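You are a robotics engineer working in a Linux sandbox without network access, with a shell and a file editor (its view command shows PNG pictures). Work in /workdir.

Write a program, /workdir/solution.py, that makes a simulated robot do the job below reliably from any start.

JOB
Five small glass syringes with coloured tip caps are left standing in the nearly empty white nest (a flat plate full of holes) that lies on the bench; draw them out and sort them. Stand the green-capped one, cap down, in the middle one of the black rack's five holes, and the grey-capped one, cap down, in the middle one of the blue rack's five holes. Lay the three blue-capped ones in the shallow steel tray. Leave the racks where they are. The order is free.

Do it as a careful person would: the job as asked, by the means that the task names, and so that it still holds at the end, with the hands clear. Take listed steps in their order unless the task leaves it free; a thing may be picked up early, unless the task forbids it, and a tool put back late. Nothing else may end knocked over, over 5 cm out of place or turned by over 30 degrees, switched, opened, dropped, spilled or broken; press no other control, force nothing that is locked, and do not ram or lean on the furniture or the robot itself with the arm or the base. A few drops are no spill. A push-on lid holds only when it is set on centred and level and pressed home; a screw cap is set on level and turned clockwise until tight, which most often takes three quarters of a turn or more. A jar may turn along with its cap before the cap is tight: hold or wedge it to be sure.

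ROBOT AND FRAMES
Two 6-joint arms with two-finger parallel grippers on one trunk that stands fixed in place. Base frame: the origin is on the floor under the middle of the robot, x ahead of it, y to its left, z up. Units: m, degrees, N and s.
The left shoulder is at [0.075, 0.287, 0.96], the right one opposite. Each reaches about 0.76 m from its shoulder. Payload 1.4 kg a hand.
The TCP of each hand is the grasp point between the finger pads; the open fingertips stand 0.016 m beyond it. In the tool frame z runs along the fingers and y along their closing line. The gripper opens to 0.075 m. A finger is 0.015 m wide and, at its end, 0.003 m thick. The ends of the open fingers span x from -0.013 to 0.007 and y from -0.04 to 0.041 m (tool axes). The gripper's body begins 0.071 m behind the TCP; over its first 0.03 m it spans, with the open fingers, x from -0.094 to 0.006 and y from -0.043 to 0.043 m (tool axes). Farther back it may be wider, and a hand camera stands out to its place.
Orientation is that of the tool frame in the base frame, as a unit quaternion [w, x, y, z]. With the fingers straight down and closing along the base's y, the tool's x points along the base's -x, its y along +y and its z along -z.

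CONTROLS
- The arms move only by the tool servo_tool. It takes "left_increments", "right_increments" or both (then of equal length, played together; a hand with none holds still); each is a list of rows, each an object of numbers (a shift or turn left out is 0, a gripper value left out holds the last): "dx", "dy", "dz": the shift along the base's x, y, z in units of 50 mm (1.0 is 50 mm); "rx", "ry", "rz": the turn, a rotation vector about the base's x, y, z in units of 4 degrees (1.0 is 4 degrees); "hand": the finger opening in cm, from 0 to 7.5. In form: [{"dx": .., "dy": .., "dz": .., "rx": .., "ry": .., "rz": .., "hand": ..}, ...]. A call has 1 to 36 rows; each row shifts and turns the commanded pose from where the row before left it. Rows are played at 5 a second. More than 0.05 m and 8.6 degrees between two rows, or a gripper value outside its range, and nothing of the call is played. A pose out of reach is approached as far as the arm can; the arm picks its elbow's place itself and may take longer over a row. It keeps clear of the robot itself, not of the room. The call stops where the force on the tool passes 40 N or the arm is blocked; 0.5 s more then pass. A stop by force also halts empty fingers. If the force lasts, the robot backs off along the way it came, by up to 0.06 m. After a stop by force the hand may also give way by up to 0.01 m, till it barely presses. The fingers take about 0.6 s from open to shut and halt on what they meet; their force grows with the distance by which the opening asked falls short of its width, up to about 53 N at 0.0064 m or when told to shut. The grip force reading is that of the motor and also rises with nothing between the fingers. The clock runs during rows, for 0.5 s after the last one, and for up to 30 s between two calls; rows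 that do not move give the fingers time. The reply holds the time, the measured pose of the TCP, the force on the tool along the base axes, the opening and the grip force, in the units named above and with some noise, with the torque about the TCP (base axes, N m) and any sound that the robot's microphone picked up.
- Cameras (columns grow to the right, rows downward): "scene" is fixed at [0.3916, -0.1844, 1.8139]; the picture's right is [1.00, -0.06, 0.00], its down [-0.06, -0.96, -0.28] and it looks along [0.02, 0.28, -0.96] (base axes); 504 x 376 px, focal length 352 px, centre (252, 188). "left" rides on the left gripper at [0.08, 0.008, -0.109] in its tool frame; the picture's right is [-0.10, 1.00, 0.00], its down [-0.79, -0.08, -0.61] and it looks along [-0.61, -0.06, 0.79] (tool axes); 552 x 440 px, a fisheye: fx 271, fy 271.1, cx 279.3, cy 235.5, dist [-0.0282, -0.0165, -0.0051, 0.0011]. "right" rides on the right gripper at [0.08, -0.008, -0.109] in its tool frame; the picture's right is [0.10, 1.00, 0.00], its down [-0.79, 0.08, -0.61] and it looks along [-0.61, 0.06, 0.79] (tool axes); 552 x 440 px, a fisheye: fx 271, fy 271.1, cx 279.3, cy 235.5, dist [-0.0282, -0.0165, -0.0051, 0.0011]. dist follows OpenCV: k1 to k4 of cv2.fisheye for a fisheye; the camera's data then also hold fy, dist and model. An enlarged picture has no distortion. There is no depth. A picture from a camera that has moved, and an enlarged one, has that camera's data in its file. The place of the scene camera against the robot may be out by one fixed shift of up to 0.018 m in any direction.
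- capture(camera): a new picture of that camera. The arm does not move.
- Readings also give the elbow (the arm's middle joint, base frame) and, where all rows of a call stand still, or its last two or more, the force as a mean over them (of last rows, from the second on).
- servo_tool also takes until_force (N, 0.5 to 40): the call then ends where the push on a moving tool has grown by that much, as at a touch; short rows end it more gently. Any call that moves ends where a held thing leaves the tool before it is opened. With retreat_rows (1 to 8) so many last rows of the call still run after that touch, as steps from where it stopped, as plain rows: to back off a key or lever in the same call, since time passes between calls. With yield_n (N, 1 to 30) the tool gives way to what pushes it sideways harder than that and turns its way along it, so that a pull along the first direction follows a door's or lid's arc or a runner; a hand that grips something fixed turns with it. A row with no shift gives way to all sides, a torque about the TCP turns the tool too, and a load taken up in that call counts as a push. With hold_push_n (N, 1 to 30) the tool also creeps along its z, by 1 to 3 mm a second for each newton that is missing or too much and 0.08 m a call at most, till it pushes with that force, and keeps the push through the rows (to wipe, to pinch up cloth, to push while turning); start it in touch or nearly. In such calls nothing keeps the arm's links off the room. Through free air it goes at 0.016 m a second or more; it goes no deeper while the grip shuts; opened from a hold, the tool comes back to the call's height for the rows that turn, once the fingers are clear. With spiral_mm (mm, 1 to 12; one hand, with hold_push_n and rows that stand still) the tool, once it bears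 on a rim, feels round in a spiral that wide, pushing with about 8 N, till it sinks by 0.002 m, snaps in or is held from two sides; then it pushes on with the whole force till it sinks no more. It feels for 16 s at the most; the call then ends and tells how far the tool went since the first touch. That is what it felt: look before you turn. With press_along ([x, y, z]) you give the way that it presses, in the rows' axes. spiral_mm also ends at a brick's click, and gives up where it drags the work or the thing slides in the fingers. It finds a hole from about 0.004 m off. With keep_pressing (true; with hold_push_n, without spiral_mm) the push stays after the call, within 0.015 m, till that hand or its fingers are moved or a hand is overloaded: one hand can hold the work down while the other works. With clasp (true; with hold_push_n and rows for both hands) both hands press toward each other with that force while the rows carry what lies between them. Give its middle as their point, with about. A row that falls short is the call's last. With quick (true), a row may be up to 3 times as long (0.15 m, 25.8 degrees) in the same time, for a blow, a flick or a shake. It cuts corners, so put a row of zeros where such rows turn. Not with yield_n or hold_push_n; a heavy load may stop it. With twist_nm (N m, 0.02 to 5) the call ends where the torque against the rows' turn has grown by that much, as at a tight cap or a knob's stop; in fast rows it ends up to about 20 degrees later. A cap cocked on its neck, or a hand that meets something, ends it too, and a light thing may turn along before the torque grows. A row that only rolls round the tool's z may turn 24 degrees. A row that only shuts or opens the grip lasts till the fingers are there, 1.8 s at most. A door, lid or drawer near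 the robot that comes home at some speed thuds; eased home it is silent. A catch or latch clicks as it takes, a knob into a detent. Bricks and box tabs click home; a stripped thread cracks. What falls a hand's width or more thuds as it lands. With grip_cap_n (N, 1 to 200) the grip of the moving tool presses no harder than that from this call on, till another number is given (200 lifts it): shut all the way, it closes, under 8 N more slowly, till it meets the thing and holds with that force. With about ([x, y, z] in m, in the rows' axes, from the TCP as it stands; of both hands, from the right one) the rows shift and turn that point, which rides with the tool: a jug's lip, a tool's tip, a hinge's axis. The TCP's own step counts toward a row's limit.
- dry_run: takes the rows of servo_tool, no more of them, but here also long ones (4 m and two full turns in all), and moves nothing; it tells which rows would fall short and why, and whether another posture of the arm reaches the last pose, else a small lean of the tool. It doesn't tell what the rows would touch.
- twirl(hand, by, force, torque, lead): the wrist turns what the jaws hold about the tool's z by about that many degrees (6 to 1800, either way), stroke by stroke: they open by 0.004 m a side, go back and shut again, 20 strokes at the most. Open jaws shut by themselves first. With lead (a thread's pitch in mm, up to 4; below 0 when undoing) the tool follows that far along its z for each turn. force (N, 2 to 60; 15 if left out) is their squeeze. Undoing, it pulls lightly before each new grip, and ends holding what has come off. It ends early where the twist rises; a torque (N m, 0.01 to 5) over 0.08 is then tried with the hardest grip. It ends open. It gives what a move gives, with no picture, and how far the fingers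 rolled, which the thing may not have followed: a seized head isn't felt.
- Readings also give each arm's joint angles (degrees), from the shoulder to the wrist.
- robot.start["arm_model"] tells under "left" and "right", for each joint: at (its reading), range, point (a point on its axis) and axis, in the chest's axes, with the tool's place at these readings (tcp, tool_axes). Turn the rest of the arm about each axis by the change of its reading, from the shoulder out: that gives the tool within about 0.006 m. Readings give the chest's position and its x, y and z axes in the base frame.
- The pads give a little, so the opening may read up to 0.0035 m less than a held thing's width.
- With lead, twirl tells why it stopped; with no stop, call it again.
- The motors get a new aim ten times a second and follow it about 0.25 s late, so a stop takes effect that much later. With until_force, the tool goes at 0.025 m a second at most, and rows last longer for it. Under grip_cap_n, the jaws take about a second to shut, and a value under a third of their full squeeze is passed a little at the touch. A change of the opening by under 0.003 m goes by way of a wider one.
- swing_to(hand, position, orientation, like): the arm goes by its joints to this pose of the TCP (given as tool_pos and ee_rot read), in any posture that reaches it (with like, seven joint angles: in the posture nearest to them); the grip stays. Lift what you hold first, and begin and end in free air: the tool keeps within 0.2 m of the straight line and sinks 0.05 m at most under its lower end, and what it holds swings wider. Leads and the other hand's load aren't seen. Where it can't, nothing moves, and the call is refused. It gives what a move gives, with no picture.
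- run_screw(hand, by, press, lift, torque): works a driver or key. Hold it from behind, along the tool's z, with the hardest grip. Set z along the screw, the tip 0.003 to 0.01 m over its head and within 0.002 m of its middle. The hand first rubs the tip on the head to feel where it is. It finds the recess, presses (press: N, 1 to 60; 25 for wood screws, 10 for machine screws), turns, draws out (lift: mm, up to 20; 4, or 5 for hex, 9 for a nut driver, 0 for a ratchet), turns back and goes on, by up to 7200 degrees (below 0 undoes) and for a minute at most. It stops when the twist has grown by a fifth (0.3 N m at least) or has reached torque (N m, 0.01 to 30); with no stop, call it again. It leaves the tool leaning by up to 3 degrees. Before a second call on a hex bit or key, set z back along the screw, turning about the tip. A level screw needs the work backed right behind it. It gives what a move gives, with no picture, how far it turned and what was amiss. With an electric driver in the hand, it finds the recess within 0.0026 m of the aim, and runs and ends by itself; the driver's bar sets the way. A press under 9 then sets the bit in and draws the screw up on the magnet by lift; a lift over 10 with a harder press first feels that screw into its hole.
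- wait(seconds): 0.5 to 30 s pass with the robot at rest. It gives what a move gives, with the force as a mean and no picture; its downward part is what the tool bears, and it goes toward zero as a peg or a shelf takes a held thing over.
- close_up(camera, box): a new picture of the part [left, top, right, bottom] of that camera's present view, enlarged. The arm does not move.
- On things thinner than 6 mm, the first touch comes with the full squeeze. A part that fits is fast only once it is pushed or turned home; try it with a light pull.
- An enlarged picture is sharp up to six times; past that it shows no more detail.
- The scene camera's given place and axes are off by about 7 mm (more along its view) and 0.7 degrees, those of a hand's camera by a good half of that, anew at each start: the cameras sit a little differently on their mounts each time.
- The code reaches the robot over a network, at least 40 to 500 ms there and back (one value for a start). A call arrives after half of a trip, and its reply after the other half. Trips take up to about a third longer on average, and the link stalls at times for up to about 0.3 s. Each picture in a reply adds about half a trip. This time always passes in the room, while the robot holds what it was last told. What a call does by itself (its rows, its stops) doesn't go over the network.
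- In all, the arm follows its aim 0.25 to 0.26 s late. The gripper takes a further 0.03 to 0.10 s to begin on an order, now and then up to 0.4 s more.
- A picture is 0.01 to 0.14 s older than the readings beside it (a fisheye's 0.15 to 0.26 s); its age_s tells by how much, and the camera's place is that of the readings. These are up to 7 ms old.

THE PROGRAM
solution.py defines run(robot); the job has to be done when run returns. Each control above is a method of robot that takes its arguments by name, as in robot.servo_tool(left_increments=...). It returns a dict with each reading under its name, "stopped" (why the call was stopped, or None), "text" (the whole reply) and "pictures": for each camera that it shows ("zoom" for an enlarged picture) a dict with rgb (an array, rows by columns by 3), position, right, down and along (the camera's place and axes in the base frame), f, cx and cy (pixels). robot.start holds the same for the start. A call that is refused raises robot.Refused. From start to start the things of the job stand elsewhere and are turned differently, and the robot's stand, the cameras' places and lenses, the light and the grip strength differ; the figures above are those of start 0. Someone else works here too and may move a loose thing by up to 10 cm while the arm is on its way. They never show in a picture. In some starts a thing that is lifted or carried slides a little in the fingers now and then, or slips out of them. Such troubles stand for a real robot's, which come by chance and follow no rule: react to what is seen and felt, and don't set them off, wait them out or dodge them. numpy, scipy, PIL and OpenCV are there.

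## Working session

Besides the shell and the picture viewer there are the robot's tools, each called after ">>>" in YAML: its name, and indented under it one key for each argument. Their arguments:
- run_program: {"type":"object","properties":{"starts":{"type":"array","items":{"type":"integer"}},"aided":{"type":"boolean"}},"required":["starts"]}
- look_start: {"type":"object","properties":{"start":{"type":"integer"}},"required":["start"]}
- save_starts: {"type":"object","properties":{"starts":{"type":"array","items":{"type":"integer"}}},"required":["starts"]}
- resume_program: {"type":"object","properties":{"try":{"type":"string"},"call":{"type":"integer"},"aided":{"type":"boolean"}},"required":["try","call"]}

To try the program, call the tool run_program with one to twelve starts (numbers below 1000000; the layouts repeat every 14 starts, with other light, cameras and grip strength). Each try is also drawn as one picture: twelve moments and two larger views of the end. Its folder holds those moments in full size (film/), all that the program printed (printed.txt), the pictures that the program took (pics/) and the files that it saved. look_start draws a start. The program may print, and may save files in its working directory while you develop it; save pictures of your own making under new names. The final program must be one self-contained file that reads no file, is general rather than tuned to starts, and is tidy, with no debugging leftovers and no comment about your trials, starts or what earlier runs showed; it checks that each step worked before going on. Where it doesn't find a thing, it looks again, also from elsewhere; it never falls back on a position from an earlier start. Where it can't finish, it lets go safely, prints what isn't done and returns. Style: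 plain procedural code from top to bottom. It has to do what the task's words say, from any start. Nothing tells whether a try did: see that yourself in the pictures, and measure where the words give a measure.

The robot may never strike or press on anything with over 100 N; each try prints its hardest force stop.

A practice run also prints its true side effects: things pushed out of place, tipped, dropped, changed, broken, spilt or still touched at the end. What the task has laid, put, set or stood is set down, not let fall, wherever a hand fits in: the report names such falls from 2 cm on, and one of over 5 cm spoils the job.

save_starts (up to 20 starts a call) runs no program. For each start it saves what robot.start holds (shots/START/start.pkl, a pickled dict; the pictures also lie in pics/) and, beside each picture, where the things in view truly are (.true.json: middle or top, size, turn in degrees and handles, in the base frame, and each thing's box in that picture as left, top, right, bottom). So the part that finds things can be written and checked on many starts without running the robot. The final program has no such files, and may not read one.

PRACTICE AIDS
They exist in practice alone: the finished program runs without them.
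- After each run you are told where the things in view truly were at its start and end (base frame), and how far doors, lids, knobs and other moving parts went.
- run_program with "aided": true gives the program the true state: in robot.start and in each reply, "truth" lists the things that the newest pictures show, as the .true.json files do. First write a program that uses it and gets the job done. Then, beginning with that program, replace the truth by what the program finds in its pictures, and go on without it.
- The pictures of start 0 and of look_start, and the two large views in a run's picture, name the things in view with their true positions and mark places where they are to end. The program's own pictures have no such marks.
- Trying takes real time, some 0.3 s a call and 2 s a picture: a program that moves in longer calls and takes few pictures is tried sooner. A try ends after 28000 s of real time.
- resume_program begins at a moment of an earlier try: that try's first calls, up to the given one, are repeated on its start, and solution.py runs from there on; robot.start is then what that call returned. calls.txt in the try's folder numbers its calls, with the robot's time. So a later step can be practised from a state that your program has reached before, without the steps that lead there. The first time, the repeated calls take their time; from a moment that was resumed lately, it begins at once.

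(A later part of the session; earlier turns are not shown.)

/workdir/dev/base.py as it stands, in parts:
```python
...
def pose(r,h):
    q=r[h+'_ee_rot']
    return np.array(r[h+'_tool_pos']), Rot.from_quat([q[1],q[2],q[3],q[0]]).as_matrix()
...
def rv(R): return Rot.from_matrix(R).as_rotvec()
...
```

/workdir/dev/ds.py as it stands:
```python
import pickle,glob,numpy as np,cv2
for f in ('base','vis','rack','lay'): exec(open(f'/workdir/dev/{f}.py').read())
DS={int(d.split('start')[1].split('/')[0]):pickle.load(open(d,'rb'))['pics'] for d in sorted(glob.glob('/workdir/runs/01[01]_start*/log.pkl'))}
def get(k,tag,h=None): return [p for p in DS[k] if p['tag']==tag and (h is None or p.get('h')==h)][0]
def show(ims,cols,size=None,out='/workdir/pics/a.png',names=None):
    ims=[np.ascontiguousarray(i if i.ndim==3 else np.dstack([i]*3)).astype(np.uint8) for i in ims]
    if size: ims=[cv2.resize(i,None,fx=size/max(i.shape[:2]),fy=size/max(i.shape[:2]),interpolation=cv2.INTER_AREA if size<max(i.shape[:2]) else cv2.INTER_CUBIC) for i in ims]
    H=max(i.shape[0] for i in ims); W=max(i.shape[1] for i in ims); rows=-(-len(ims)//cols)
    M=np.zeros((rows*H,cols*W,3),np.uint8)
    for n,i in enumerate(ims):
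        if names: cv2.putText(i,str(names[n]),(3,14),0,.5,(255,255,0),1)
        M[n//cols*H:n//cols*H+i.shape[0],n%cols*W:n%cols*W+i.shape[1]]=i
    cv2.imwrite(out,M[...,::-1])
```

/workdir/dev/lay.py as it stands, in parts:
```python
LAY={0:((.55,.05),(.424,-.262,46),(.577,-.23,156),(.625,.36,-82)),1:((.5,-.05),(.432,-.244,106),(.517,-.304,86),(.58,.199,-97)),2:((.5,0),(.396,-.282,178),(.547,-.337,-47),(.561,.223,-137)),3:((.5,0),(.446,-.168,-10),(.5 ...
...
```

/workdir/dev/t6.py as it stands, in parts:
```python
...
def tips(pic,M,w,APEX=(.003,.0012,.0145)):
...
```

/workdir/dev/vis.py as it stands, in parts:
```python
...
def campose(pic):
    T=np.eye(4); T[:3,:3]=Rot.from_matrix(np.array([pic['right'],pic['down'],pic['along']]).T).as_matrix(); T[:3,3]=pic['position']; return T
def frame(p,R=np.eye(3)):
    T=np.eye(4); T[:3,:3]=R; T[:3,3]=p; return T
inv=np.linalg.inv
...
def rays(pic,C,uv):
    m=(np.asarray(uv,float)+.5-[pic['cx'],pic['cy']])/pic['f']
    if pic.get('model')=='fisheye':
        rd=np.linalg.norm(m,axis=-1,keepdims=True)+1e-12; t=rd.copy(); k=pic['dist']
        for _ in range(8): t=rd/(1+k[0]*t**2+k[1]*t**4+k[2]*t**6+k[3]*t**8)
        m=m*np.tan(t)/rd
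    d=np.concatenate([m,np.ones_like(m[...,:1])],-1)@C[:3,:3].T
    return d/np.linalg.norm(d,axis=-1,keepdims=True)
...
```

View /workdir/pics/a.png

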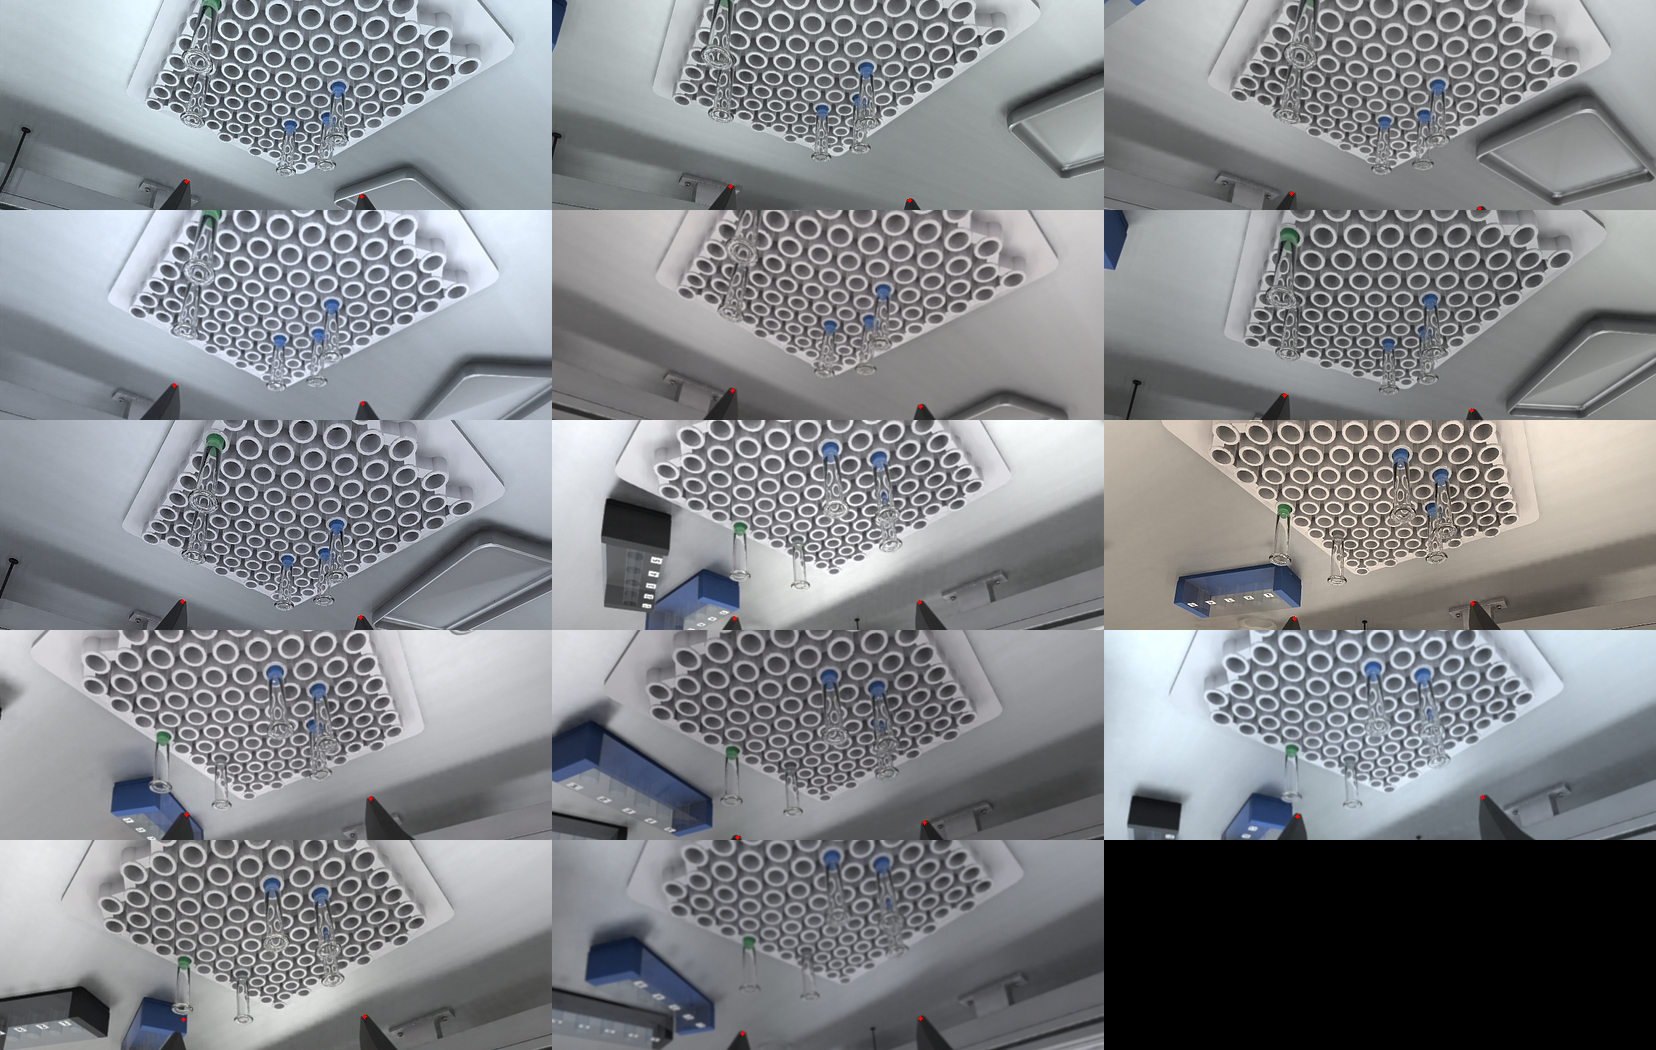

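```bash
cd /workdir; cat > dev/t7.py <<'E'
__name__='x'
exec(open('/workdir/dev/t6.py').read())
ims=[]
for h in ('right','left'):
    for k in DS:
        o=[]
        for tag in ('B','tips','A','Az','C')+(('black sample rack z','blue sample rack z') if h=='right' else ('tray','tray z')):
            p=get(k,tag,h); pic=p['pic']; M=inv(frame(*pose(p['r'],h)))@campose(pic); w=p['r'][h+'_width']
            uv,masks=tips(pic,M,w); d=rays(pic,M,uv); e=M[:3,3]
            if tag=='B': T=.142
            if tag=='tips':
                im=pic['rgb'].copy()
                for u in uv: cv2.circle(im,tuple(np.int32(u)),2,(255,0,0),-1)
                ims.append(im[200:400])
            ax=np.array([-.54,0,.84]); Q=e+d*(T/(d@ax))[:,None]
            o.append('%5.1f,%5.1f,%4.1f'%(Q[:,1].mean()*1000,(Q[1,1]-Q[0,1]-w)*1000,Q.mean(0)@[.84,0,.54]*1000))
        print(h,k,' |'.join(o))
show(ims,3)
E
python dev/t7.py
```

```text
right 1  -0.2,  0.4,12.4 | -0.2, -0.1,12.3 |  0.4, -2.6,11.6 |  0.4, -2.9,12.1 | -0.2, -2.4,13.0 |  0.0,  1.7,13.3 |  0.4,  1.7,13.9
right 10  -2.4,  0.8,11.1 | -2.5,  0.3,11.1 | -2.1, -1.6,10.3 | -1.2, -1.6,10.8 | -3.1, -1.4,10.9 | -2.8,  1.8,11.2 | -2.0,  1.7,10.8
right 11   3.7,  2.4, 8.9 |  3.8,  2.7, 9.1 |  4.3,  3.1, 8.1 |  4.5,  2.9, 8.2 |  3.2,  3.1, 8.5 |  4.3,  2.8, 8.9 |  3.6,  2.6, 8.3
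right 13  -2.2,  3.1,14.5 | -2.3,  2.8,14.7 | -1.9,  2.9,13.2 | -2.1,  2.6,12.8 | -2.2,  2.9,14.7 | -0.8,  2.5,15.6 | -1.9,  2.5,14.6
right 4   0.1,  3.4,13.6 | -0.0,  2.8,14.1 | -1.2,  3.0,12.8 | -0.8,  2.4,13.1 | -0.0,  2.4,13.6 |  0.6,  3.1,13.8 |  0.3,  2.9,12.7
right 7   0.7,  2.9,11.8 |  0.6,  2.6,12.1 |  2.1,  2.4,11.4 |  1.8,  2.0,11.5 |  0.3,  2.4,11.4 |  0.0,  2.9,11.7 |  0.4,  2.8,12.0
right 8  -1.6,  0.4,12.4 | -1.3,  0.5,12.6 | -1.3, -1.5,11.3 | -1.0, -1.6,11.6 | -1.3, -1.3,12.8 | -0.9,  1.9,12.8 | -0.9,  1.9,12.9
left 1  -0.4,  2.8,13.6 |  0.4,  2.1,13.7 |  0.9,  1.4,13.7 |  1.7,  1.4,12.4 |  4.7, -6.5,12.4 |  1.4,  3.3,13.6 |  1.3,  3.3,13.5
left 10   2.2,  1.1,13.4 |  2.1,  0.9,13.1 |  1.8, -0.9,13.1 |  1.8, -1.5,13.0 | -3.4,-12.7,11.7 |  2.6,  2.4,14.7 |  2.9,  2.1,14.6
left 11   1.3,  2.4,20.5 |  1.7,  2.2,20.5 |  2.1,  1.2,20.1 |  3.1,  0.5,20.3 |  2.1,  0.9,20.4 |  0.6, -0.9,21.4 |  0.5, -0.9,21.2
left 13   2.0,  2.7, 9.8 |  2.0,  2.6,10.1 |  2.1,  2.4, 9.1 |  2.1,  1.9, 9.1 |  1.6,  2.4,10.6 | -5.2, -6.1,18.3 | -5.2, -6.6,18.2
left 4   5.2,  1.2,20.5 |  5.2,  1.0,20.3 |  5.5,  1.2,19.3 |  5.6,  0.5,19.0 |  5.9,  0.6,19.8 |  5.8,  3.2,20.0 |  4.7,  0.9,19.6
left 7  -1.6,  2.5,16.4 | -1.2,  2.4,16.3 |  0.1, -0.7,19.3 |  0.5, -0.8,19.1 | -2.1,  2.2,17.0 |  0.3, -0.6,15.3 | -1.3,  2.7,15.7
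left 8   3.0,  1.1,14.9 |  3.2,  0.5,15.2 |  3.1, -1.2,14.9 |  3.2, -1.3,14.9 |  2.8, -1.3,16.0 |  3.3,  2.5,16.7 |  2.8,  0.9,17.0
```

View /workdir/pics/a.png

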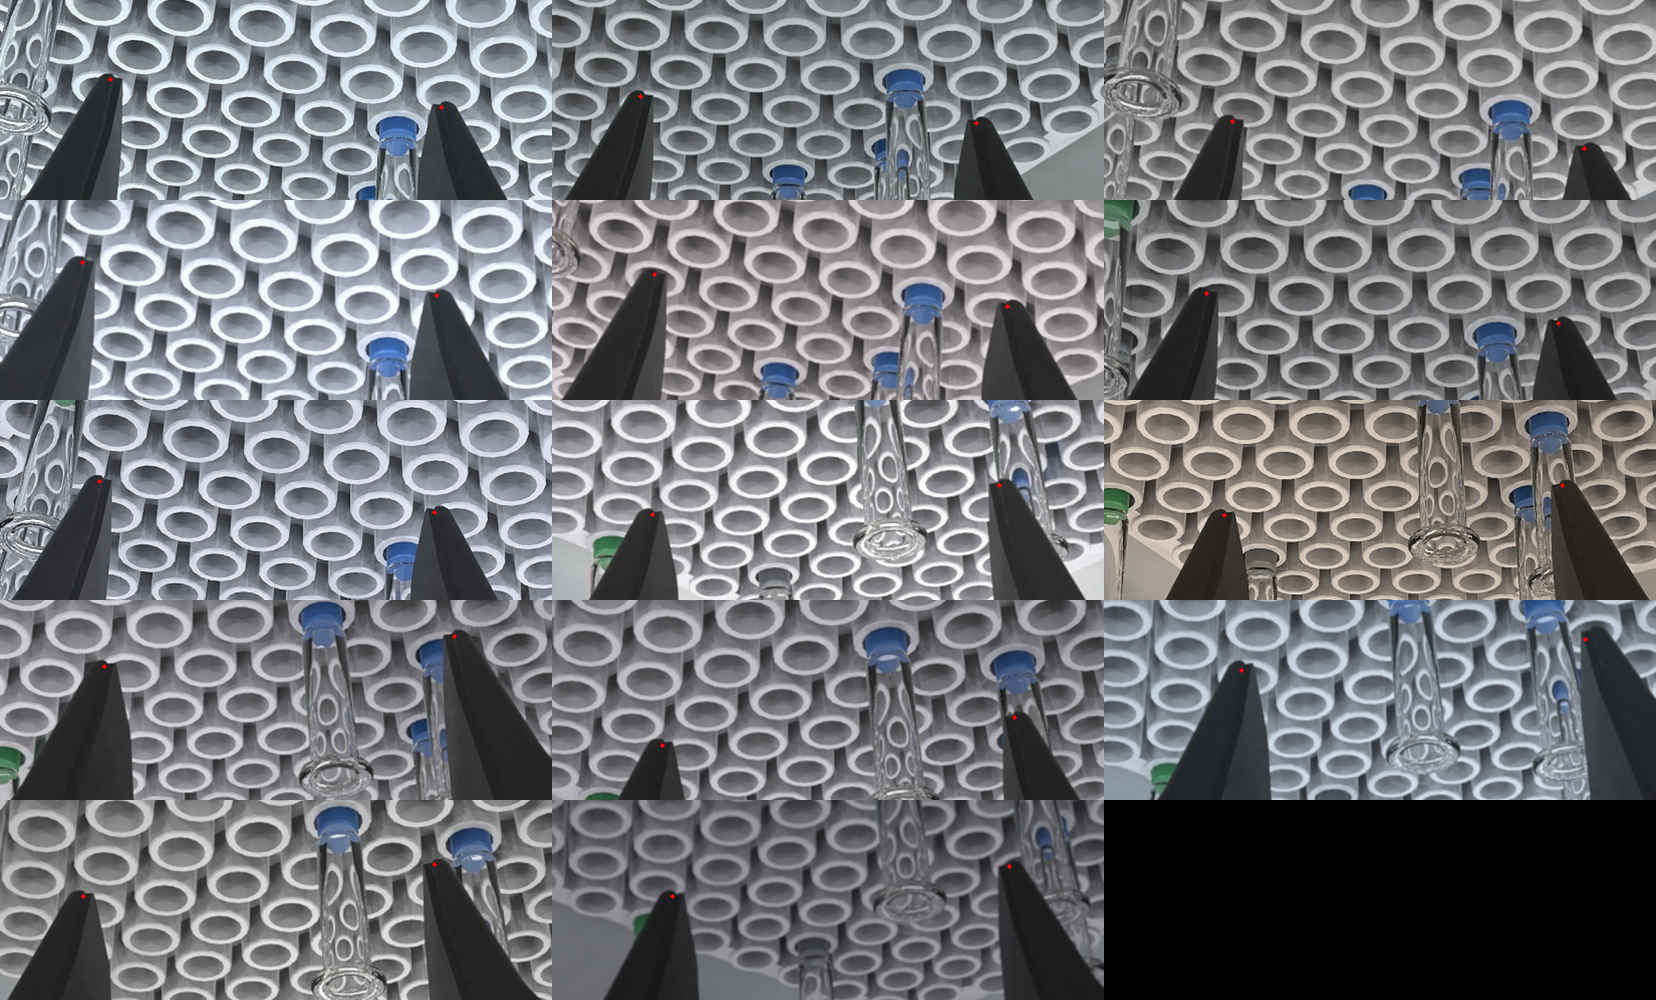

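```bash
cd /workdir; cat > dev/t7.py <<'E'
__name__='x'
exec(open('/workdir/dev/t6.py').read())
for h,k in (('right',10),('right',7),('left',1),('left',7)):
        st=pickle.load(open(f'shots/{k}/start.pkl','rb')); M0=inv(frame(*pose(st,h)))@campose(st['pictures'][h])
        for tag in ('B','tips','A','Az','C'):
            p=get(k,tag,h); pic=p['pic']; M=inv(frame(*pose(p['r'],h)))@campose(pic); w=p['r'][h+'_width']
            D=M@inv(M0)
            uv,masks=tips(pic,M0,w); d=rays(pic,M0,uv); e=M0[:3,3]; ax=np.array([-.54,0,.84]); Q=e+d*(.142/(d@ax))[:,None]
            print(h,k,tag,p['r']['clock'],(D[:3,3]*1000).round(1),np.degrees(rv(D[:3,:3])).round(2),'%5.1f,%5.1f,%4.1f'%(Q[:,1].mean()*1000,(Q[1,1]-Q[0,1]-w)*1000,Q.mean(0)@[.84,0,.54]*1000))
print({k:v for k,v in pic.items() if k!='rgb'}); print(p['r']['text'][:300]); print(p['r'][h+'_ee_rot'])
E
python dev/t7.py
```

```text
right 10 B 11.8 [-0.3 -0.1  0.4] [-0.04  0.03 -0.05]  -2.3,  0.8,11.2
right 10 tips 11.8 [-0.3 -0.4  0.4] [-0.04  0.02 -0.02]  -2.1,  0.3,11.1
right 10 A 13.2 [-0.7  0.1  0.2] [-0.02  0.03 -0.09]  -2.2, -1.6,10.8
right 10 Az 13.2 [-0.2  1.   0.2] [-0.01  0.07 -0.19]  -2.2, -1.6,10.9
right 10 C 14.8 [-0.1 -0.8  0.2] [ 0.05  0.01 -0.07]  -2.2, -1.6,10.8
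right 7 B 12.8 [-0.2  0.5  0.2] [ 0.03  0.04 -0.04]   0.3,  2.6,12.0
right 7 tips 12.8 [-0.2  0.5  0.2] [ 0.03  0.03 -0.04]   0.1,  2.6,12.2
right 7 A 14.7 [-0.6  2.1  0.5] [-0.   -0.07 -0.15]  -0.1,  2.6,11.7
right 7 Az 14.7 [-0.6  1.7  0.4] [ 0.02 -0.07 -0.12]   0.0,  1.9,11.8
right 7 C 16.6 [-0.2  0.3 -0. ] [ 0.04 -0.    0.03]  -0.0,  2.4,11.6
left 1 B 29.6 [ 0.6 -1.4 -0.5] [-0.03 -0.09  0.22]   1.0,  2.8,13.4
left 1 tips 29.6 [ 0.5 -0.9 -0.5] [-0.04 -0.1   0.17]   1.3,  2.1,13.6
left 1 A 31.2 [ 0.7 -0.3 -0. ] [-0.14 -0.04  0.1 ]   1.2,  1.5,13.2
left 1 Az 31.2 [-0.4  0.3 -0.9] [-0.12 -0.21  0.1 ]   1.4,  1.4,13.2
left 1 C 32.8 [ 0.7 -0.6 -1. ] [-0.07 -0.1   0.  ]   5.2, -6.5,12.4
left 7 B 32.7 [ 0.3 -0.1 -0.2] [-0.02  0.02 -0.  ]  -1.5,  2.5,16.2
left 7 tips 32.7 [ 0.2 -0.  -0.2] [-0.03  0.01 -0.  ]  -1.2,  2.4,16.2
left 7 A 34.5 [0.5 0.1 0.1] [-0.    0.04 -0.11]   0.1, -0.9,19.0
left 7 Az 34.5 [0.5 0.1 0.1] [-0.01  0.04 -0.11]   0.4, -0.8,18.8
left 7 C 36.5 [ 1.7 -0.7 -0.2] [ 0.1   0.13 -0.1 ]  -1.3,  2.2,15.7
{'position': array([0.4202, 0.0533, 0.9375]), 'right': array([0.6293, 0.774 , 0.0714]), 'down': array([-0.0109, -0.0832,  0.9965]), 'along': array([ 0.7772, -0.6278, -0.0439]), 'f': 271.0, 'cx': 279.3, 'cy': 235.5, 'fy': 271.1, 'dist': array([-0.0282, -0.0165, -0.0051,  0.0011]), 'model': 'fisheye', 'age_s': 0.197}
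clock: 36.5
left_tool_pos: [0.5269, -0.0312, 0.9304]
left_ee_rot: [0.403, 0.276, 0.863, -0.129]
left_wrist_force: [4.8, -3.5, 2.2]
left_wrist_torque: [0.03, 0.11, 0.03]
left_width: 0.075
left_finger_force: 0.0
left_joint angles: [35.3, 34.9, 0.0, 82.2, 12.9, 89.8, -0.1]
left_elbow: [0.1987, 0.2003, 
[0.403, 0.276, 0.863, -0.129]
```

```bash
cd /workdir
cat > dev/p1.py <<'E'
"""Draw five syringes out of the nest and sort them into two racks and a tray.

The scene camera gives rough places. Everything close up is steered by the hand's own
camera, because the arm's readings are off by more than the holes allow.

Poses are 4 x 4 matrices. A thing's frame has its origin on the bench under its middle.
"""
import cv2
import numpy as np
from numpy.linalg import inv, norm
from scipy import ndimage
from scipy.optimize import least_squares
from scipy.spatial.transform import Rotation

BENCH = 0.8
WORK_AREA = ((0.22, -0.56), (0.80, 0.52))
JOBS = (("green", "black rack", 1), ("grey", "blue rack", 1), ("blue", "tray", 3))

# Nest: ten staggered rows of ten rings.
RING_PITCH, RING_TOP, RING_INNER, RING_OUTER = 0.02, 0.017, 0.0058, 0.008
HOLES = np.array([[(i - 4.25 - j % 2 / 2) * RING_PITCH, (j - 4.5) * RING_PITCH * 0.75 ** 0.5, RING_TOP]
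                  for j in range(10) for i in range(10)])

# Rack: a clear block between two end posts on a base, with a numbered label at each hole.
RACK_TOP, RACK_FLOOR, RACK_BEVEL = 0.035, 0.005, 0.0013
RACK_BOXES = np.array([[[-0.07, -0.024, 0.0035], [-0.059, 0.024, RACK_TOP]],
                       [[0.059, -0.024, 0.0035], [0.07, 0.024, RACK_TOP]],
                       [[-0.07, -0.024, -0.001], [0.07, 0.024, 0.0055]]])
LABELS = np.array([[(k - 2) * 0.025, -0.016, RACK_TOP] for k in range(5)])
DIGIT_STROKES_MM = (
    ((-1.8, 1.5), (-0.1, 2.55), (-0.1, -2.4), (-1.8, -2.4), (1.5, -2.4)),
    ((-2, 1.7), (-1.3, 2.5), (-0.2, 2.65), (0.8, 2.2), (1, 1.2), (0.2, 0.1), (-1.3, -1), (-2, -2.25), (1.3, -2.25)),
    ((-1.85, 2.1), (-0.35, 2.7), (1.1, 2), (1, 0.9), (-0.45, 0.2), (1.2, -0.5), (1.3, -1.6), (-0.25, -2.35),
     (-1.95, -1.4)),
    ((0.7, -2.35), (0.7, 2.55), (-2, -1.1), (1.65, -1.1)),
    ((1, 2.5), (-1.6, 2.5), (-1.8, 0.3), (-0.2, 0.7), (1, -0.1), (1.1, -1.3), (-0.3, -2.2), (-1.9, -1.4)))

TRAY_HALF, TRAY_TOP = np.array([0.085, 0.055]), 0.018

# Syringe, measured from the tip of its cap.
CAP_RADIUS, CAP_LENGTH, FLANGE_RADIUS, FLANGE_AT = 0.0045, 0.022, 0.0085, 0.063

# Arm: links, joint ranges, and how far each joint lags behind its command through friction.
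SIDE = {"left": 1, "right": -1}
SHOULDER_OUT, UPPER_ARM, FOREARM, WRIST, TCP = 0.02, 0.264, (0.245, 0, 0.06), 0.074, (0.044, 0, 0.1663)
STRAIGHT_ELBOW = np.arctan2(FOREARM[2], FOREARM[0])
JOINT_LOW = np.r_[np.radians([-148, -88]), STRAIGHT_ELBOW + 0.15, np.radians([-88, -88, -118])]
JOINT_HIGH = np.radians([148, 118, 175, 88, 88, 118])
FRICTION_LAG = np.radians([0.19, 0.75, 0.38, 0.18, 0.22, 0.25])
FINGERTIP = (0.006, 0.0013, 0.0155)

arms = {}
places = {}


# ---------------------------------------------------------------- geometry

def frame(position=(0, 0, 0), rotation=(0, 0, 0)):
    pose = np.eye(4)
    pose[:3, :3] = cv2.Rodrigues(np.array(rotation, float))[0]
    pose[:3, 3] = position
    return pose


def on_bench(x, y, yaw):
    return frame((x, y, BENCH), (0, 0, yaw))


def yaw_of(pose):
    return np.arctan2(pose[1, 0], pose[0, 0])


def turn_of(pose):
    return Rotation.from_matrix(pose[:3, :3]).as_rotvec()


def apply(pose, points):
    return np.asarray(points) @ pose[:3, :3].T + pose[:3, 3]


def unit(vectors):
    return vectors / (norm(vectors, axis=-1, keepdims=True) + 1e-12)


def nudge(change, pivot):
    """The motion that shifts by change[:3] and turns by change[3:] about a pivot."""
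    return frame(change[:3] + pivot, change[3:]) @ frame(-np.asarray(pivot))


def tool_pose(hand, q):
    return (frame(arms[hand]["base"], (0, 0, q[0])) @ frame((SHOULDER_OUT, 0, 0), (0, q[1], 0))
            @ frame((0, 0, UPPER_ARM), (0, q[2] - np.pi / 2, 0)) @ frame(FOREARM, (0, q[3], 0))
            @ frame((WRIST, 0, 0), (0, 0, q[4])) @ frame(rotation=(q[5], 0, 0))
            @ frame(rotation=(0, np.pi / 2, 0)) @ frame(TCP))


def joints_for(hand, pose):
    """Joint angles for a tool pose. Beyond its reach, the arm comes out stretched."""
    wrist = apply(pose, -np.array(TCP)) - arms[hand]["base"]
    azimuth = np.arctan2(wrist[1], wrist[0])
    m = frame(rotation=(0, 0, -azimuth)) @ pose @ frame(rotation=(0, -np.pi / 2, 0))
    pitch = np.arctan2(-m[2, 0], m[0, 0])
    out = norm(wrist[:2]) - SHOULDER_OUT - WRIST * np.cos(pitch)
    up = wrist[2] + WRIST * np.sin(pitch)
    fore = norm(FOREARM)
    bend = np.arccos(np.clip((out ** 2 + up ** 2 - UPPER_ARM ** 2 - fore ** 2) / (2 * UPPER_ARM * fore), -1, 1))
    shoulder = np.arctan2(out, up) - np.arctan2(fore * np.sin(bend), UPPER_ARM + fore * np.cos(bend))
    elbow = bend + STRAIGHT_ELBOW
    return np.array([azimuth, shoulder, elbow, pitch - shoulder - elbow + np.pi / 2,
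                     np.arcsin(np.clip(m[1, 0], -1, 1)), np.arctan2(-m[1, 2], m[1, 1])])


E
cat > dev/p2.py <<'E'
# ---------------------------------------------------------------- pictures
# A view is a picture with the camera's pose in the frame that is being worked in.

def camera_pose(picture):
    axes = np.array([picture["right"], picture["down"], picture["along"]]).T
    return frame(picture["position"], turn_of(axes))


def moved(view, motion):
    return dict(view, pose=motion @ view["pose"])


def fisheye_factor(view, angle):
    return np.polyval([*view["dist"][::-1], 1], angle ** 2)


def project(view, points):
    d = (np.asarray(points) - view["pose"][:3, 3]) @ view["pose"][:3, :3]
    scale = 1 / np.maximum(d[..., 2:], 1e-4)
    if view.get("model") == "fisheye":
        off_axis = norm(d[..., :2], axis=-1, keepdims=True) + 1e-12
        angle = np.minimum(np.arctan2(off_axis, d[..., 2:]), 1.5)
        scale = angle * fisheye_factor(view, angle) / off_axis
    return view["f"] * scale * d[..., :2] + (view["cx"] - 0.5, view["cy"] - 0.5)


def inside(view, pixels):
    return ((pixels > 1) & (pixels < np.array(view["rgb"].shape[1::-1]) - 2)).all(-1)


def sample(image, pixels):
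    pixels = np.clip(pixels, -9, 9999).astype(np.float32)
    return cv2.remap(image, pixels[..., 0], pixels[..., 1], cv2.INTER_LINEAR, borderMode=cv2.BORDER_REPLICATE)


def brightness(view):
    return view["rgb"].mean(2, dtype=np.float32)


def level_grid(low, high, height, step):
    x, y = np.meshgrid(np.arange(low[0], high[0], step), np.arange(low[1], high[1], step))
    return np.dstack([x, y, np.full_like(x, height)])


def vertex(before, peak, after):
    """Where a parabola through three samples peaks, counted from the middle one."""
    return np.clip((after - before) / (2 * (2 * peak - before - after) + 1e-9), -1, 1)


def refine(view, errors, pivot, tolerance):
    """Move the view's camera so that errors(view), in pixels, become least."""
    leeway = np.array([0.05, 0.05, 0.005, 0.01, 0.01, 0.3])
    fit = least_squares(lambda x: np.r_[errors(moved(view, nudge(x, pivot))), x / leeway], np.zeros(6),
                        loss="cauchy", f_scale=tolerance, x_scale=[1e-3] * 3 + [1e-2] * 3)
    return moved(view, nudge(fit.x, pivot))


def match_points(view, points, pixels, tolerance):
    return refine(view, lambda trial: (project(trial, points) - pixels).ravel(), points.mean(0), tolerance)


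def best_places(grid, layers, count):
    """Slide and turn masks over maps of the bench: the best (score, place) pairs.

    Each layer is a map, a weight, and a function of |x| and |y| in the thing's frame that gives its mask.
    """
    step = grid[0, 1, 0] - grid[0, 0, 0]
    y, x = np.mgrid[-int(0.11 / step):int(0.11 / step) + 1, -int(0.11 / step):int(0.11 / step) + 1] * step
    yaws, scores = np.radians(np.arange(0, 180, 4)), []
    for yaw in yaws:
        along, across = abs(x * np.cos(yaw) + y * np.sin(yaw)), abs(y * np.cos(yaw) - x * np.sin(yaw))
        masks = [(image, weight, mask(along, across)) for image, weight, mask in layers]
        scores.append(sum(cv2.filter2D(image, -1, weight * mask / mask.sum(), borderType=cv2.BORDER_CONSTANT)
                          for image, weight, mask in masks))
    best, turn = np.max(scores, 0), np.argmax(scores, 0)
    peaks = zip(*np.nonzero(best == ndimage.maximum_filter(best, int(0.05 / step))))
    return [(best[at], on_bench(*grid[at][:2], yaws[turn[at]]))
            for at in sorted(peaks, key=lambda at: -best[at])[:count]]


# ---------------------------------------------------------------- the nest

def ring_map(view, grid, softness):
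    """How much each point of a level grid looks like the middle of a bright ring."""
    step, pixels = grid[0, 1, 0] - grid[0, 0, 0], project(view, grid)
    top = cv2.GaussianBlur(np.log(sample(brightness(view), pixels) + 20), (0, 0), 0.8)
    slope_x, slope_y = (cv2.Sobel(top, cv2.CV_32F, k, 1 - k) / (8000 * step) for k in (1, 0))
    strength = np.hypot(slope_x, slope_y) + 0.08
    y, x = np.mgrid[-int(0.011 / step):int(0.011 / step) + 1, -int(0.011 / step):int(0.011 / step) + 1] * step
    radius = np.hypot(x, y) + 1e-9
    weight = (np.exp(-0.5 * ((radius - RING_INNER) / softness) ** 2)
              - np.exp(-0.5 * ((radius - RING_OUTER) / softness) ** 2))
    weight /= abs(weight).sum() * radius
    score = cv2.filter2D(slope_x / strength, -1, weight * x) + cv2.filter2D(slope_y / strength, -1, weight * y)
    return score * ndimage.binary_erosion(inside(view, pixels), np.ones((3, 3)), int(0.008 / step))


def find_rings(view, reach, step, softness, least):
    """Middles of the rings near the view's origin, the clearest first."""
    grid = level_grid((-reach, -reach), (reach, reach), RING_TOP, step)
    s = ring_map(view, grid, softness)
    v, u = np.nonzero((s == ndimage.maximum_filter(s, int(0.022 / step))) & (s > least))
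    fine = np.c_[vertex(s[v, u - 1], s[v, u], s[v, u + 1]), vertex(s[v - 1, u], s[v, u], s[v + 1, u]), 0 * u]
    return (grid[v, u] + fine * step)[np.argsort(-s[v, u])]


def grow_lattice(rings):
    """Grow a hexagonal lattice through the rings: those on it, and their places on it."""
    cell = np.array([[1, 0], [0.5, 0.75 ** 0.5]])
    flat, best = rings[:, :2] / RING_PITCH, (rings[:0], rings[:0])
    for seed in flat[:12]:
        offsets = (flat - seed) @ (1, 1j)
        heading = np.angle((offsets[abs(abs(offsets) - 1) < 0.3] ** 6).sum()) / 6
        offsets = offsets * np.exp(-1j * heading)
        steps = np.c_[offsets.real, offsets.imag] @ inv(cell)
        for radius in (1.3, 2.2, 3.2, 4.6, 6.2, 8.2, 12, 12):
            whole = np.round(steps)
            on = (norm((steps - whole) @ cell, axis=1) < (0.3 if radius < 2 else 0.17))
            on &= norm(whole @ cell, axis=1) < radius
            if on.sum() < 6:
                break
            terms = np.c_[flat, np.ones(len(flat))]
            warp = cv2.findHomography(flat[on], whole[on])[0] if radius > 3 else None
            if warp is None:
                steps = terms @ np.linalg.lstsq(terms[on], whole[on], rcond=None)[0]
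            else:
                steps = cv2.perspectiveTransform(flat[None], warp)[0]
        if on.sum() > len(best[0]):
            best = rings[on], np.c_[whole[on] @ cell * RING_PITCH, np.full(on.sum(), RING_TOP)]
    return best


def track_nest(view):
    """Fit a view that is already within a few millimetres to the nest's rings; None if they don't match."""
    for gate in (0.007, 0.003, 0.002):
        rings = find_rings(view, 0.11, 0.0005, 0.0005, 0.2)
        gaps = norm(rings[:, None] - HOLES, axis=2)
        near = gaps.min(1) < gate
        if near.sum() < max(12, 0.6 * len(rings)):
            return None
        view = match_points(view, HOLES[gaps.argmin(1)[near]], project(view, rings[near]), 1)
    return view


def find_nest(view):
    """Find the whole nest near the view's origin: the view in the nest's frame, or None."""
    rings, lattice = grow_lattice(find_rings(view, 0.22, 0.0007, 0.0008, 0.15))
    if len(rings) < 55:
        return None
    fits = []
    for sixth in range(3):
        turned = apply(frame(rotation=(0, 0, sixth * np.pi / 3)), lattice)
        middle = turned[norm(turned - turned.mean(0), axis=1).argmin()]
        for hole in HOLES:
            on = norm((turned - middle + hole)[:, None] - HOLES, axis=2).min(1) < 0.001
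            fits.append(((turned - middle + hole)[on], rings[on]))
    (holes, rings), (rival, _) = sorted(fits, key=lambda fit: -len(fit[0]))[:2]
    if len(holes) < len(rival) + 2:
        return None
    spokes = [(points - points.mean(0)) @ (1, 1j, 0) for points in (holes, rings)]
    yaw = np.angle(np.vdot(*spokes))
    if abs(yaw) > np.pi / 2:
        yaw, holes = yaw + np.pi, holes * (-1, -1, 1)
    place = frame(rings.mean(0), (0, 0, yaw)) @ frame(-holes.mean(0))
    return track_nest(match_points(moved(view, inv(place)), holes, project(view, rings), 3))


def nest_candidates(view):
    """Rough places of plates full of rings on the bench, the nearest to the robot first."""
    grid = level_grid(*WORK_AREA, BENCH + RING_TOP, 0.002)
    top = np.log(sample(brightness(view), project(view, grid)) + 20)
    dots = cv2.GaussianBlur(top, (0, 0), 1.2) - cv2.GaussianBlur(top, (0, 0), 3)
    grain = np.minimum(abs(np.diff(dots, axis=0, prepend=0)), abs(np.diff(dots, axis=1, prepend=0)))
    density = cv2.blur(np.minimum(grain, 0.02), (80, 80), borderType=cv2.BORDER_CONSTANT)
    peaks = (density == ndimage.maximum_filter(density, 80)) & (density > 0.5 * density.max())
    return [on_bench(x, y, 0) for x, y, _ in sorted(grid[peaks], key=norm)[:4]]


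def cap_signs(view):
    """For each hole of the nest: how green, blue and dark it is where a cap would show."""
    towards = unit((view["pose"][:3, 3] - HOLES) * (1, 1, 0))[:, None]
    sideways = np.cross(towards, (0, 0, 1))
    across, up = np.mgrid[-0.003:0.003:7j, 0.001:0.0045:5j].reshape(2, -1, 1)
    points = HOLES[:, None] + sideways * across + towards * np.sqrt(CAP_RADIUS ** 2 - across ** 2) + up * (0, 0, 1)
    pixels = project(view, points)
    seen = inside(view, pixels).all(1)
    colours = np.log(sample(view["rgb"].astype(np.float32), pixels).mean(1) + 8)
    gaps = norm(HOLES[:, None] - HOLES, axis=2) + ~seen
    red, green, blue = (colours - np.median(colours[gaps.argsort(1)[:, 1:13]], 1)).T
    signs = np.c_[green - np.maximum(red, blue), blue - np.maximum(red, green), -np.max([red, green, blue], 0)]
    return np.where(seen[:, None], signs, np.nan)


# ---------------------------------------------------------------- the racks and the tray

def rack_colour(view, name, pixels):
    """How much each pixel looks like the rack's colour, from 0 to 1, against the bench at some pixels."""
    rgb = cv2.GaussianBlur(view["rgb"].astype(np.float32), (0, 0), 0.7) + 8
    shown = inside(view, pixels)
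    bench = sample(rgb, pixels)[shown] if shown.any() else rgb.reshape(-1, 3)
    rgb /= np.median(bench[bench.sum(1) >= np.median(bench.sum(1))], 0)
    blue = np.clip((np.log(rgb[..., 2] / rgb[..., 0]) - 0.2) / 0.25, 0, 1)
    return blue if name == "blue rack" else np.clip((0.6 - rgb.max(2)) / 0.2, 0, 1) * (1 - blue)


def rack_candidates(view, name, low, high):
    """Places where two posts and a base of the rack's colour stand on the bench, the best first."""
    grids = [level_grid(low, high, BENCH + height, 0.003) for height in (RACK_FLOOR, RACK_TOP - 0.003)]
    pixels = [project(view, grid) for grid in grids]
    colour = rack_colour(view, name, pixels[0])
    base, top = (sample(colour, at) * inside(view, at) for at in pixels)
    solid = np.minimum(base, top)
    return best_places(grids[0], [
        (solid, 0.6, lambda x, y: (x > 0.059) & (x < 0.07) & (y < 0.024)),
        (base, 0.4, lambda x, y: (x < 0.07) & (y < 0.024)),
        (solid, -0.7, lambda x, y: (x > 0.073) & (x < 0.085) & (y < 0.03)),
        (solid, -0.7, lambda x, y: (x < 0.075) & (y > 0.027) & (y < 0.039))], 3)


def rack_outline(eye):
    """Points on the outline of the rack's posts and base as seen from eye, and their outward directions."""
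    points, outwards = [], []
    for low, high in RACK_BOXES + [[RACK_BEVEL], [-RACK_BEVEL]]:
        for axis in np.eye(3):
            count = int((high - low) @ axis / 0.002)
            for corner in ((-1, -1), (-1, 1), (1, -1), (1, 1)):
                side = np.insert(corner, axis.argmax(), 0)
                start = np.where(side > 0, high, low)
                edge = start + np.outer(np.arange(1, count + 1) / (count + 1), (high - low) * axis)
                outward = unit(np.cross(axis, edge - eye))
                outward *= np.sign(outward @ side)[:, None]
                points.append(edge + outward * RACK_BEVEL)
                outwards.append(outward)
    points, outwards = np.vstack(points), np.vstack(outwards)
    free = np.ones(len(points), bool)
    for gap in (0.0009, 0.0025):
        crossings = (RACK_BOXES[:, :, None] - eye) / (points + outwards * gap - eye)
        free &= (crossings.min(1).max(2) > crossings.max(1).min(2)).all(0)
    return points[free], outwards[free]


def find_edges(image, pixels, normals, reach):
    """The dark-to-bright edge near each pixel along its normal, and whether there is one."""
    offsets = np.arange(-reach - 1, reach + 1.01, 0.5)
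    profile = sample(image, pixels[:, None] + offsets[:, None] * normals[:, None])
    rise, offsets = profile[:, 2:] - profile[:, :-2], offsets[1:-1]
    crest = (rise[:, 1:-1] >= rise[:, :-2]) & (rise[:, 1:-1] >= rise[:, 2:])
    at = (crest * rise[:, 1:-1] * np.exp(-0.5 * (offsets[1:-1] / reach) ** 2)).argmax(1) + 1
    before, peak, after = (rise[np.arange(len(at)), at + k] for k in (-1, 0, 1))
    shift = offsets[at] + 0.5 * vertex(before, peak, after)
    return pixels + shift[:, None] * normals, (peak > 0.2) & (peak >= before) & (peak >= after)


def find_digits(view, span=14):
    """The labels whose digit is found near its place in the view, and the pixels of those digits."""
    image, step, labels, pixels = brightness(view), 0.0002, [], []
    for label, strokes in zip(LABELS, DIGIT_STROKES_MM):
        glyph = cv2.polylines(np.ones((370, 370), np.float32), [np.int32(np.array(strokes) * 50 + 185)], False, 0, 50)
        glyph = cv2.GaussianBlur(cv2.resize(glyph, (37, 37), interpolation=cv2.INTER_AREA), (0, 0), 1.3)
        half = (18 + span) * step
        patch = sample(image, project(view, level_grid(label - half, label + half + step / 2, label[2], step)))
        s = cv2.matchTemplate(patch, glyph, cv2.TM_CCOEFF_NORMED)
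        v, u = np.array(np.unravel_index(s[1:-1, 1:-1].argmax(), (2 * span - 1,) * 2)) + 1
        shift = np.array([u + vertex(*s[v, u - 1:u + 2]) - span, v + vertex(*s[v - 1:v + 2, u]) - span, 0])
        if s[v, u] > 0.75 and inside(view, project(view, label)):
            labels.append(label)
            pixels.append(project(view, label + shift * step))
    return np.reshape(labels, (-1, 3)), np.reshape(pixels, (-1, 2))


def track_rack(view, reaches=(0.004, 0.0025, 0.0015, 0.001, 0.001)):
    """Fit a view to the rack's outline and digits; None if too little of them matches."""
    image = cv2.GaussianBlur(np.sqrt(view["rgb"][..., 0].astype(np.float32)), (0, 0), 0.8)
    pivot = np.array([0, 0, RACK_TOP])
    for reach in reaches:
        points, outwards = rack_outline(view["pose"][:3, 3])
        pixels = project(view, points)
        normals = unit(project(view, points + 0.001 * outwards) - pixels)
        reach = max(2.5, reach * view["f"] / norm(view["pose"][:3, 3] - pivot))
        edges, found = find_edges(image, pixels, normals, reach)
        weights = found * inside(view, pixels) * np.where(points[:, 2] < 0.002, 0.3, 1)
        labels, digits = find_digits(view)

        def errors(trial):
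            return np.r_[((project(trial, points) - edges) * normals).sum(1) * weights,
                         np.tile((project(trial, labels) - digits).ravel(), 6)]

        view = refine(view, errors, pivot, max(0.7, reach / 6))
    matched = (abs(errors(view)[:len(points)]) < 1) & (weights > 0)
    digits_matched = (norm(project(view, labels) - digits, axis=1) < 1.5).sum()
    view["q"] = matched.mean().round(2), digits_matched
    return view if matched.mean() > 0.4 and digits_matched >= 2 else None


def find_rack(view):
    """Fit a view to a rack that is roughly at its origin, either way round."""
    for yaw in (0, np.pi):
        fitted = track_rack(moved(view, frame(rotation=(0, 0, yaw))), (0.009, 0.006, 0.004, 0.002, 0.001, 0.001))
        if fitted is not None:
            return fitted
    return None


def tray_candidates(view, low, high):
    """Places where the dark band of the tray's wall runs round on the bench, the best first."""
    grid = level_grid(low, high, BENCH + TRAY_TOP / 2, 0.002)
    pixels = project(view, grid)
    top = cv2.GaussianBlur(np.log(sample(brightness(view), pixels) + 8), (0, 0), 0.8)
    band = cv2.morphologyEx(top, cv2.MORPH_BLACKHAT, cv2.getStructuringElement(cv2.MORPH_ELLIPSE, (21, 21)))
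    band = np.clip(band / 0.5, 0, 1) * inside(view, pixels)

    def depth(x, y):
        return np.minimum(TRAY_HALF[0] - x, TRAY_HALF[1] - y)

    return best_places(grid, [(band, 1, lambda x, y: abs(depth(x, y) - 0.004) < 0.003),
                              (band, -1, lambda x, y: abs(depth(x, y) - 0.026) < 0.006)], 1)


E
cat > dev/t8.py <<'E'
import pickle,glob,time
exec(open('/workdir/dev/ds.py').read())
exec(open('/workdir/dev/p1.py').read()); exec(open('/workdir/dev/p2.py').read())
def V(pic): return dict(pic,pose=camera_pose(pic))
def err(place,t,sym=180): return '(%d,%d,%d)'%(round((place[0,3]-t[0])*1000),round((place[1,3]-t[1])*1000),round((np.degrees(yaw_of(place))-(t[2] if len(t)>2 else 0)+sym/2)%sym-sym/2))
if __name__=='__main__':
  pics=[(k,'park',get(k,'scene')['pic']) for k in DS]+[(k,'start',pickle.load(open(f'shots/{k}/start.pkl','rb'))['pictures']['scene']) for k in range(14) if k not in DS]
  for k,tag,pic in pics:
    v=V(pic); t=time.time()
    print(k,tag,'nest',[err(p,LAY[k][0]) for p in nest_candidates(v)][:2],end=' ')
    for n,i in (('black rack',1),('blue rack',2)): c=rack_candidates(v,n,*WORK_AREA); print(n,err(c[0][1],LAY[k][i]),'%.2f/%.2f'%(c[0][0],c[1][0]),end=' ')
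    c=tray_candidates(v,*WORK_AREA); print('tray',err(c[0][1],LAY[k][3]),'%.2f'%c[0][0],'%.1fs'%(time.time()-t))
E
python dev/t8.py
```

```text
1 park nest ['(-22,10,0)'] black rack (-5,8,-2) 0.74/0.34 blue rack (-9,5,-2) 0.68/0.31 tray (-4,9,1) 0.65 16.7s
10 park nest ['(-128,-292,0)', '(-14,6,0)'] black rack (3,7,4) 0.39/0.26 blue rack (0,1,-2) 0.61/0.26 tray (4,1,-2) 0.46 12.0s
11 park nest ['(-16,10,0)'] black rack (2,4,2) 0.73/0.36 blue rack (3,6,2) 0.70/0.32 tray (-2,4,1) 0.66 11.6s
13 park nest ['(-12,0,0)'] black rack (6,-7,2) 0.61/0.26 blue rack (4,-9,3) 0.62/0.37 tray (1,-2,-1) 0.71 11.3s
4 park nest ['(10,2,0)'] black rack (-10,6,-1) 0.68/0.53 blue rack (-6,3,0) 0.72/0.27 tray (0,2,0) 0.73 10.8s
7 park nest ['(20,6,0)', '(-22,-236,0)'] black rack (-3,7,-3) 0.70/0.38 blue rack (-4,4,0) 0.53/0.29 tray (5,11,1) 0.53 10.8s
8 park nest ['(2,-4,0)'] black rack (18,-10,2) 0.68/0.33 blue rack (18,-9,0) 0.82/0.26 tray (17,-9,-1) 0.83 10.6s
0 start nest ['(-218,-144,0)', '(-250,164,0)'] black rack (12,8,-2) 0.79/0.36 blue rack (15,6,0) 0.78/0.29 tray (19,4,-2) 0.84 10.4s
2 start nest ['(-192,-154,0)', '(-200,190,0)'] black rack (7,-11,2) 0.82/0.45 blue rack (12,-13,-1) 0.82/0.29 tray (13,-17,1) 0.86 10.6s
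3 start nest ['(-170,-128,0)', '(-128,292,0)'] black rack (23,4,-2) 0.68/0.49 blue rack (25,6,1) 0.78/0.29 tray (18,1,3) 0.91 11.5s
5 start nest ['(-114,-192,0)', '(28,2,0)'] black rack (11,2,-1) 0.71/0.40 blue rack (11,0,1) 0.61/0.28 tray (12,0,1) 0.66 11.5s
6 start nest ['(-18,-12,0)'] black rack (-177,372,-4) 0.43/0.43 blue rack (4,-18,2) 0.52/0.52 tray (-4,-18,-1) 0.55 11.5s
9 start nest ['(0,-16,0)', '(-62,390,0)'] black rack (14,-19,0) 0.73/0.41 blue rack (17,-20,-1) 0.63/0.28 tray (15,-19,1) 0.76 11.0s
12 start nest ['(-6,-12,0)'] black rack (13,-13,1) 0.75/0.38 blue rack (13,-17,3) 0.67/0.24 tray (8,-18,-1) 0.80 11.8s
```

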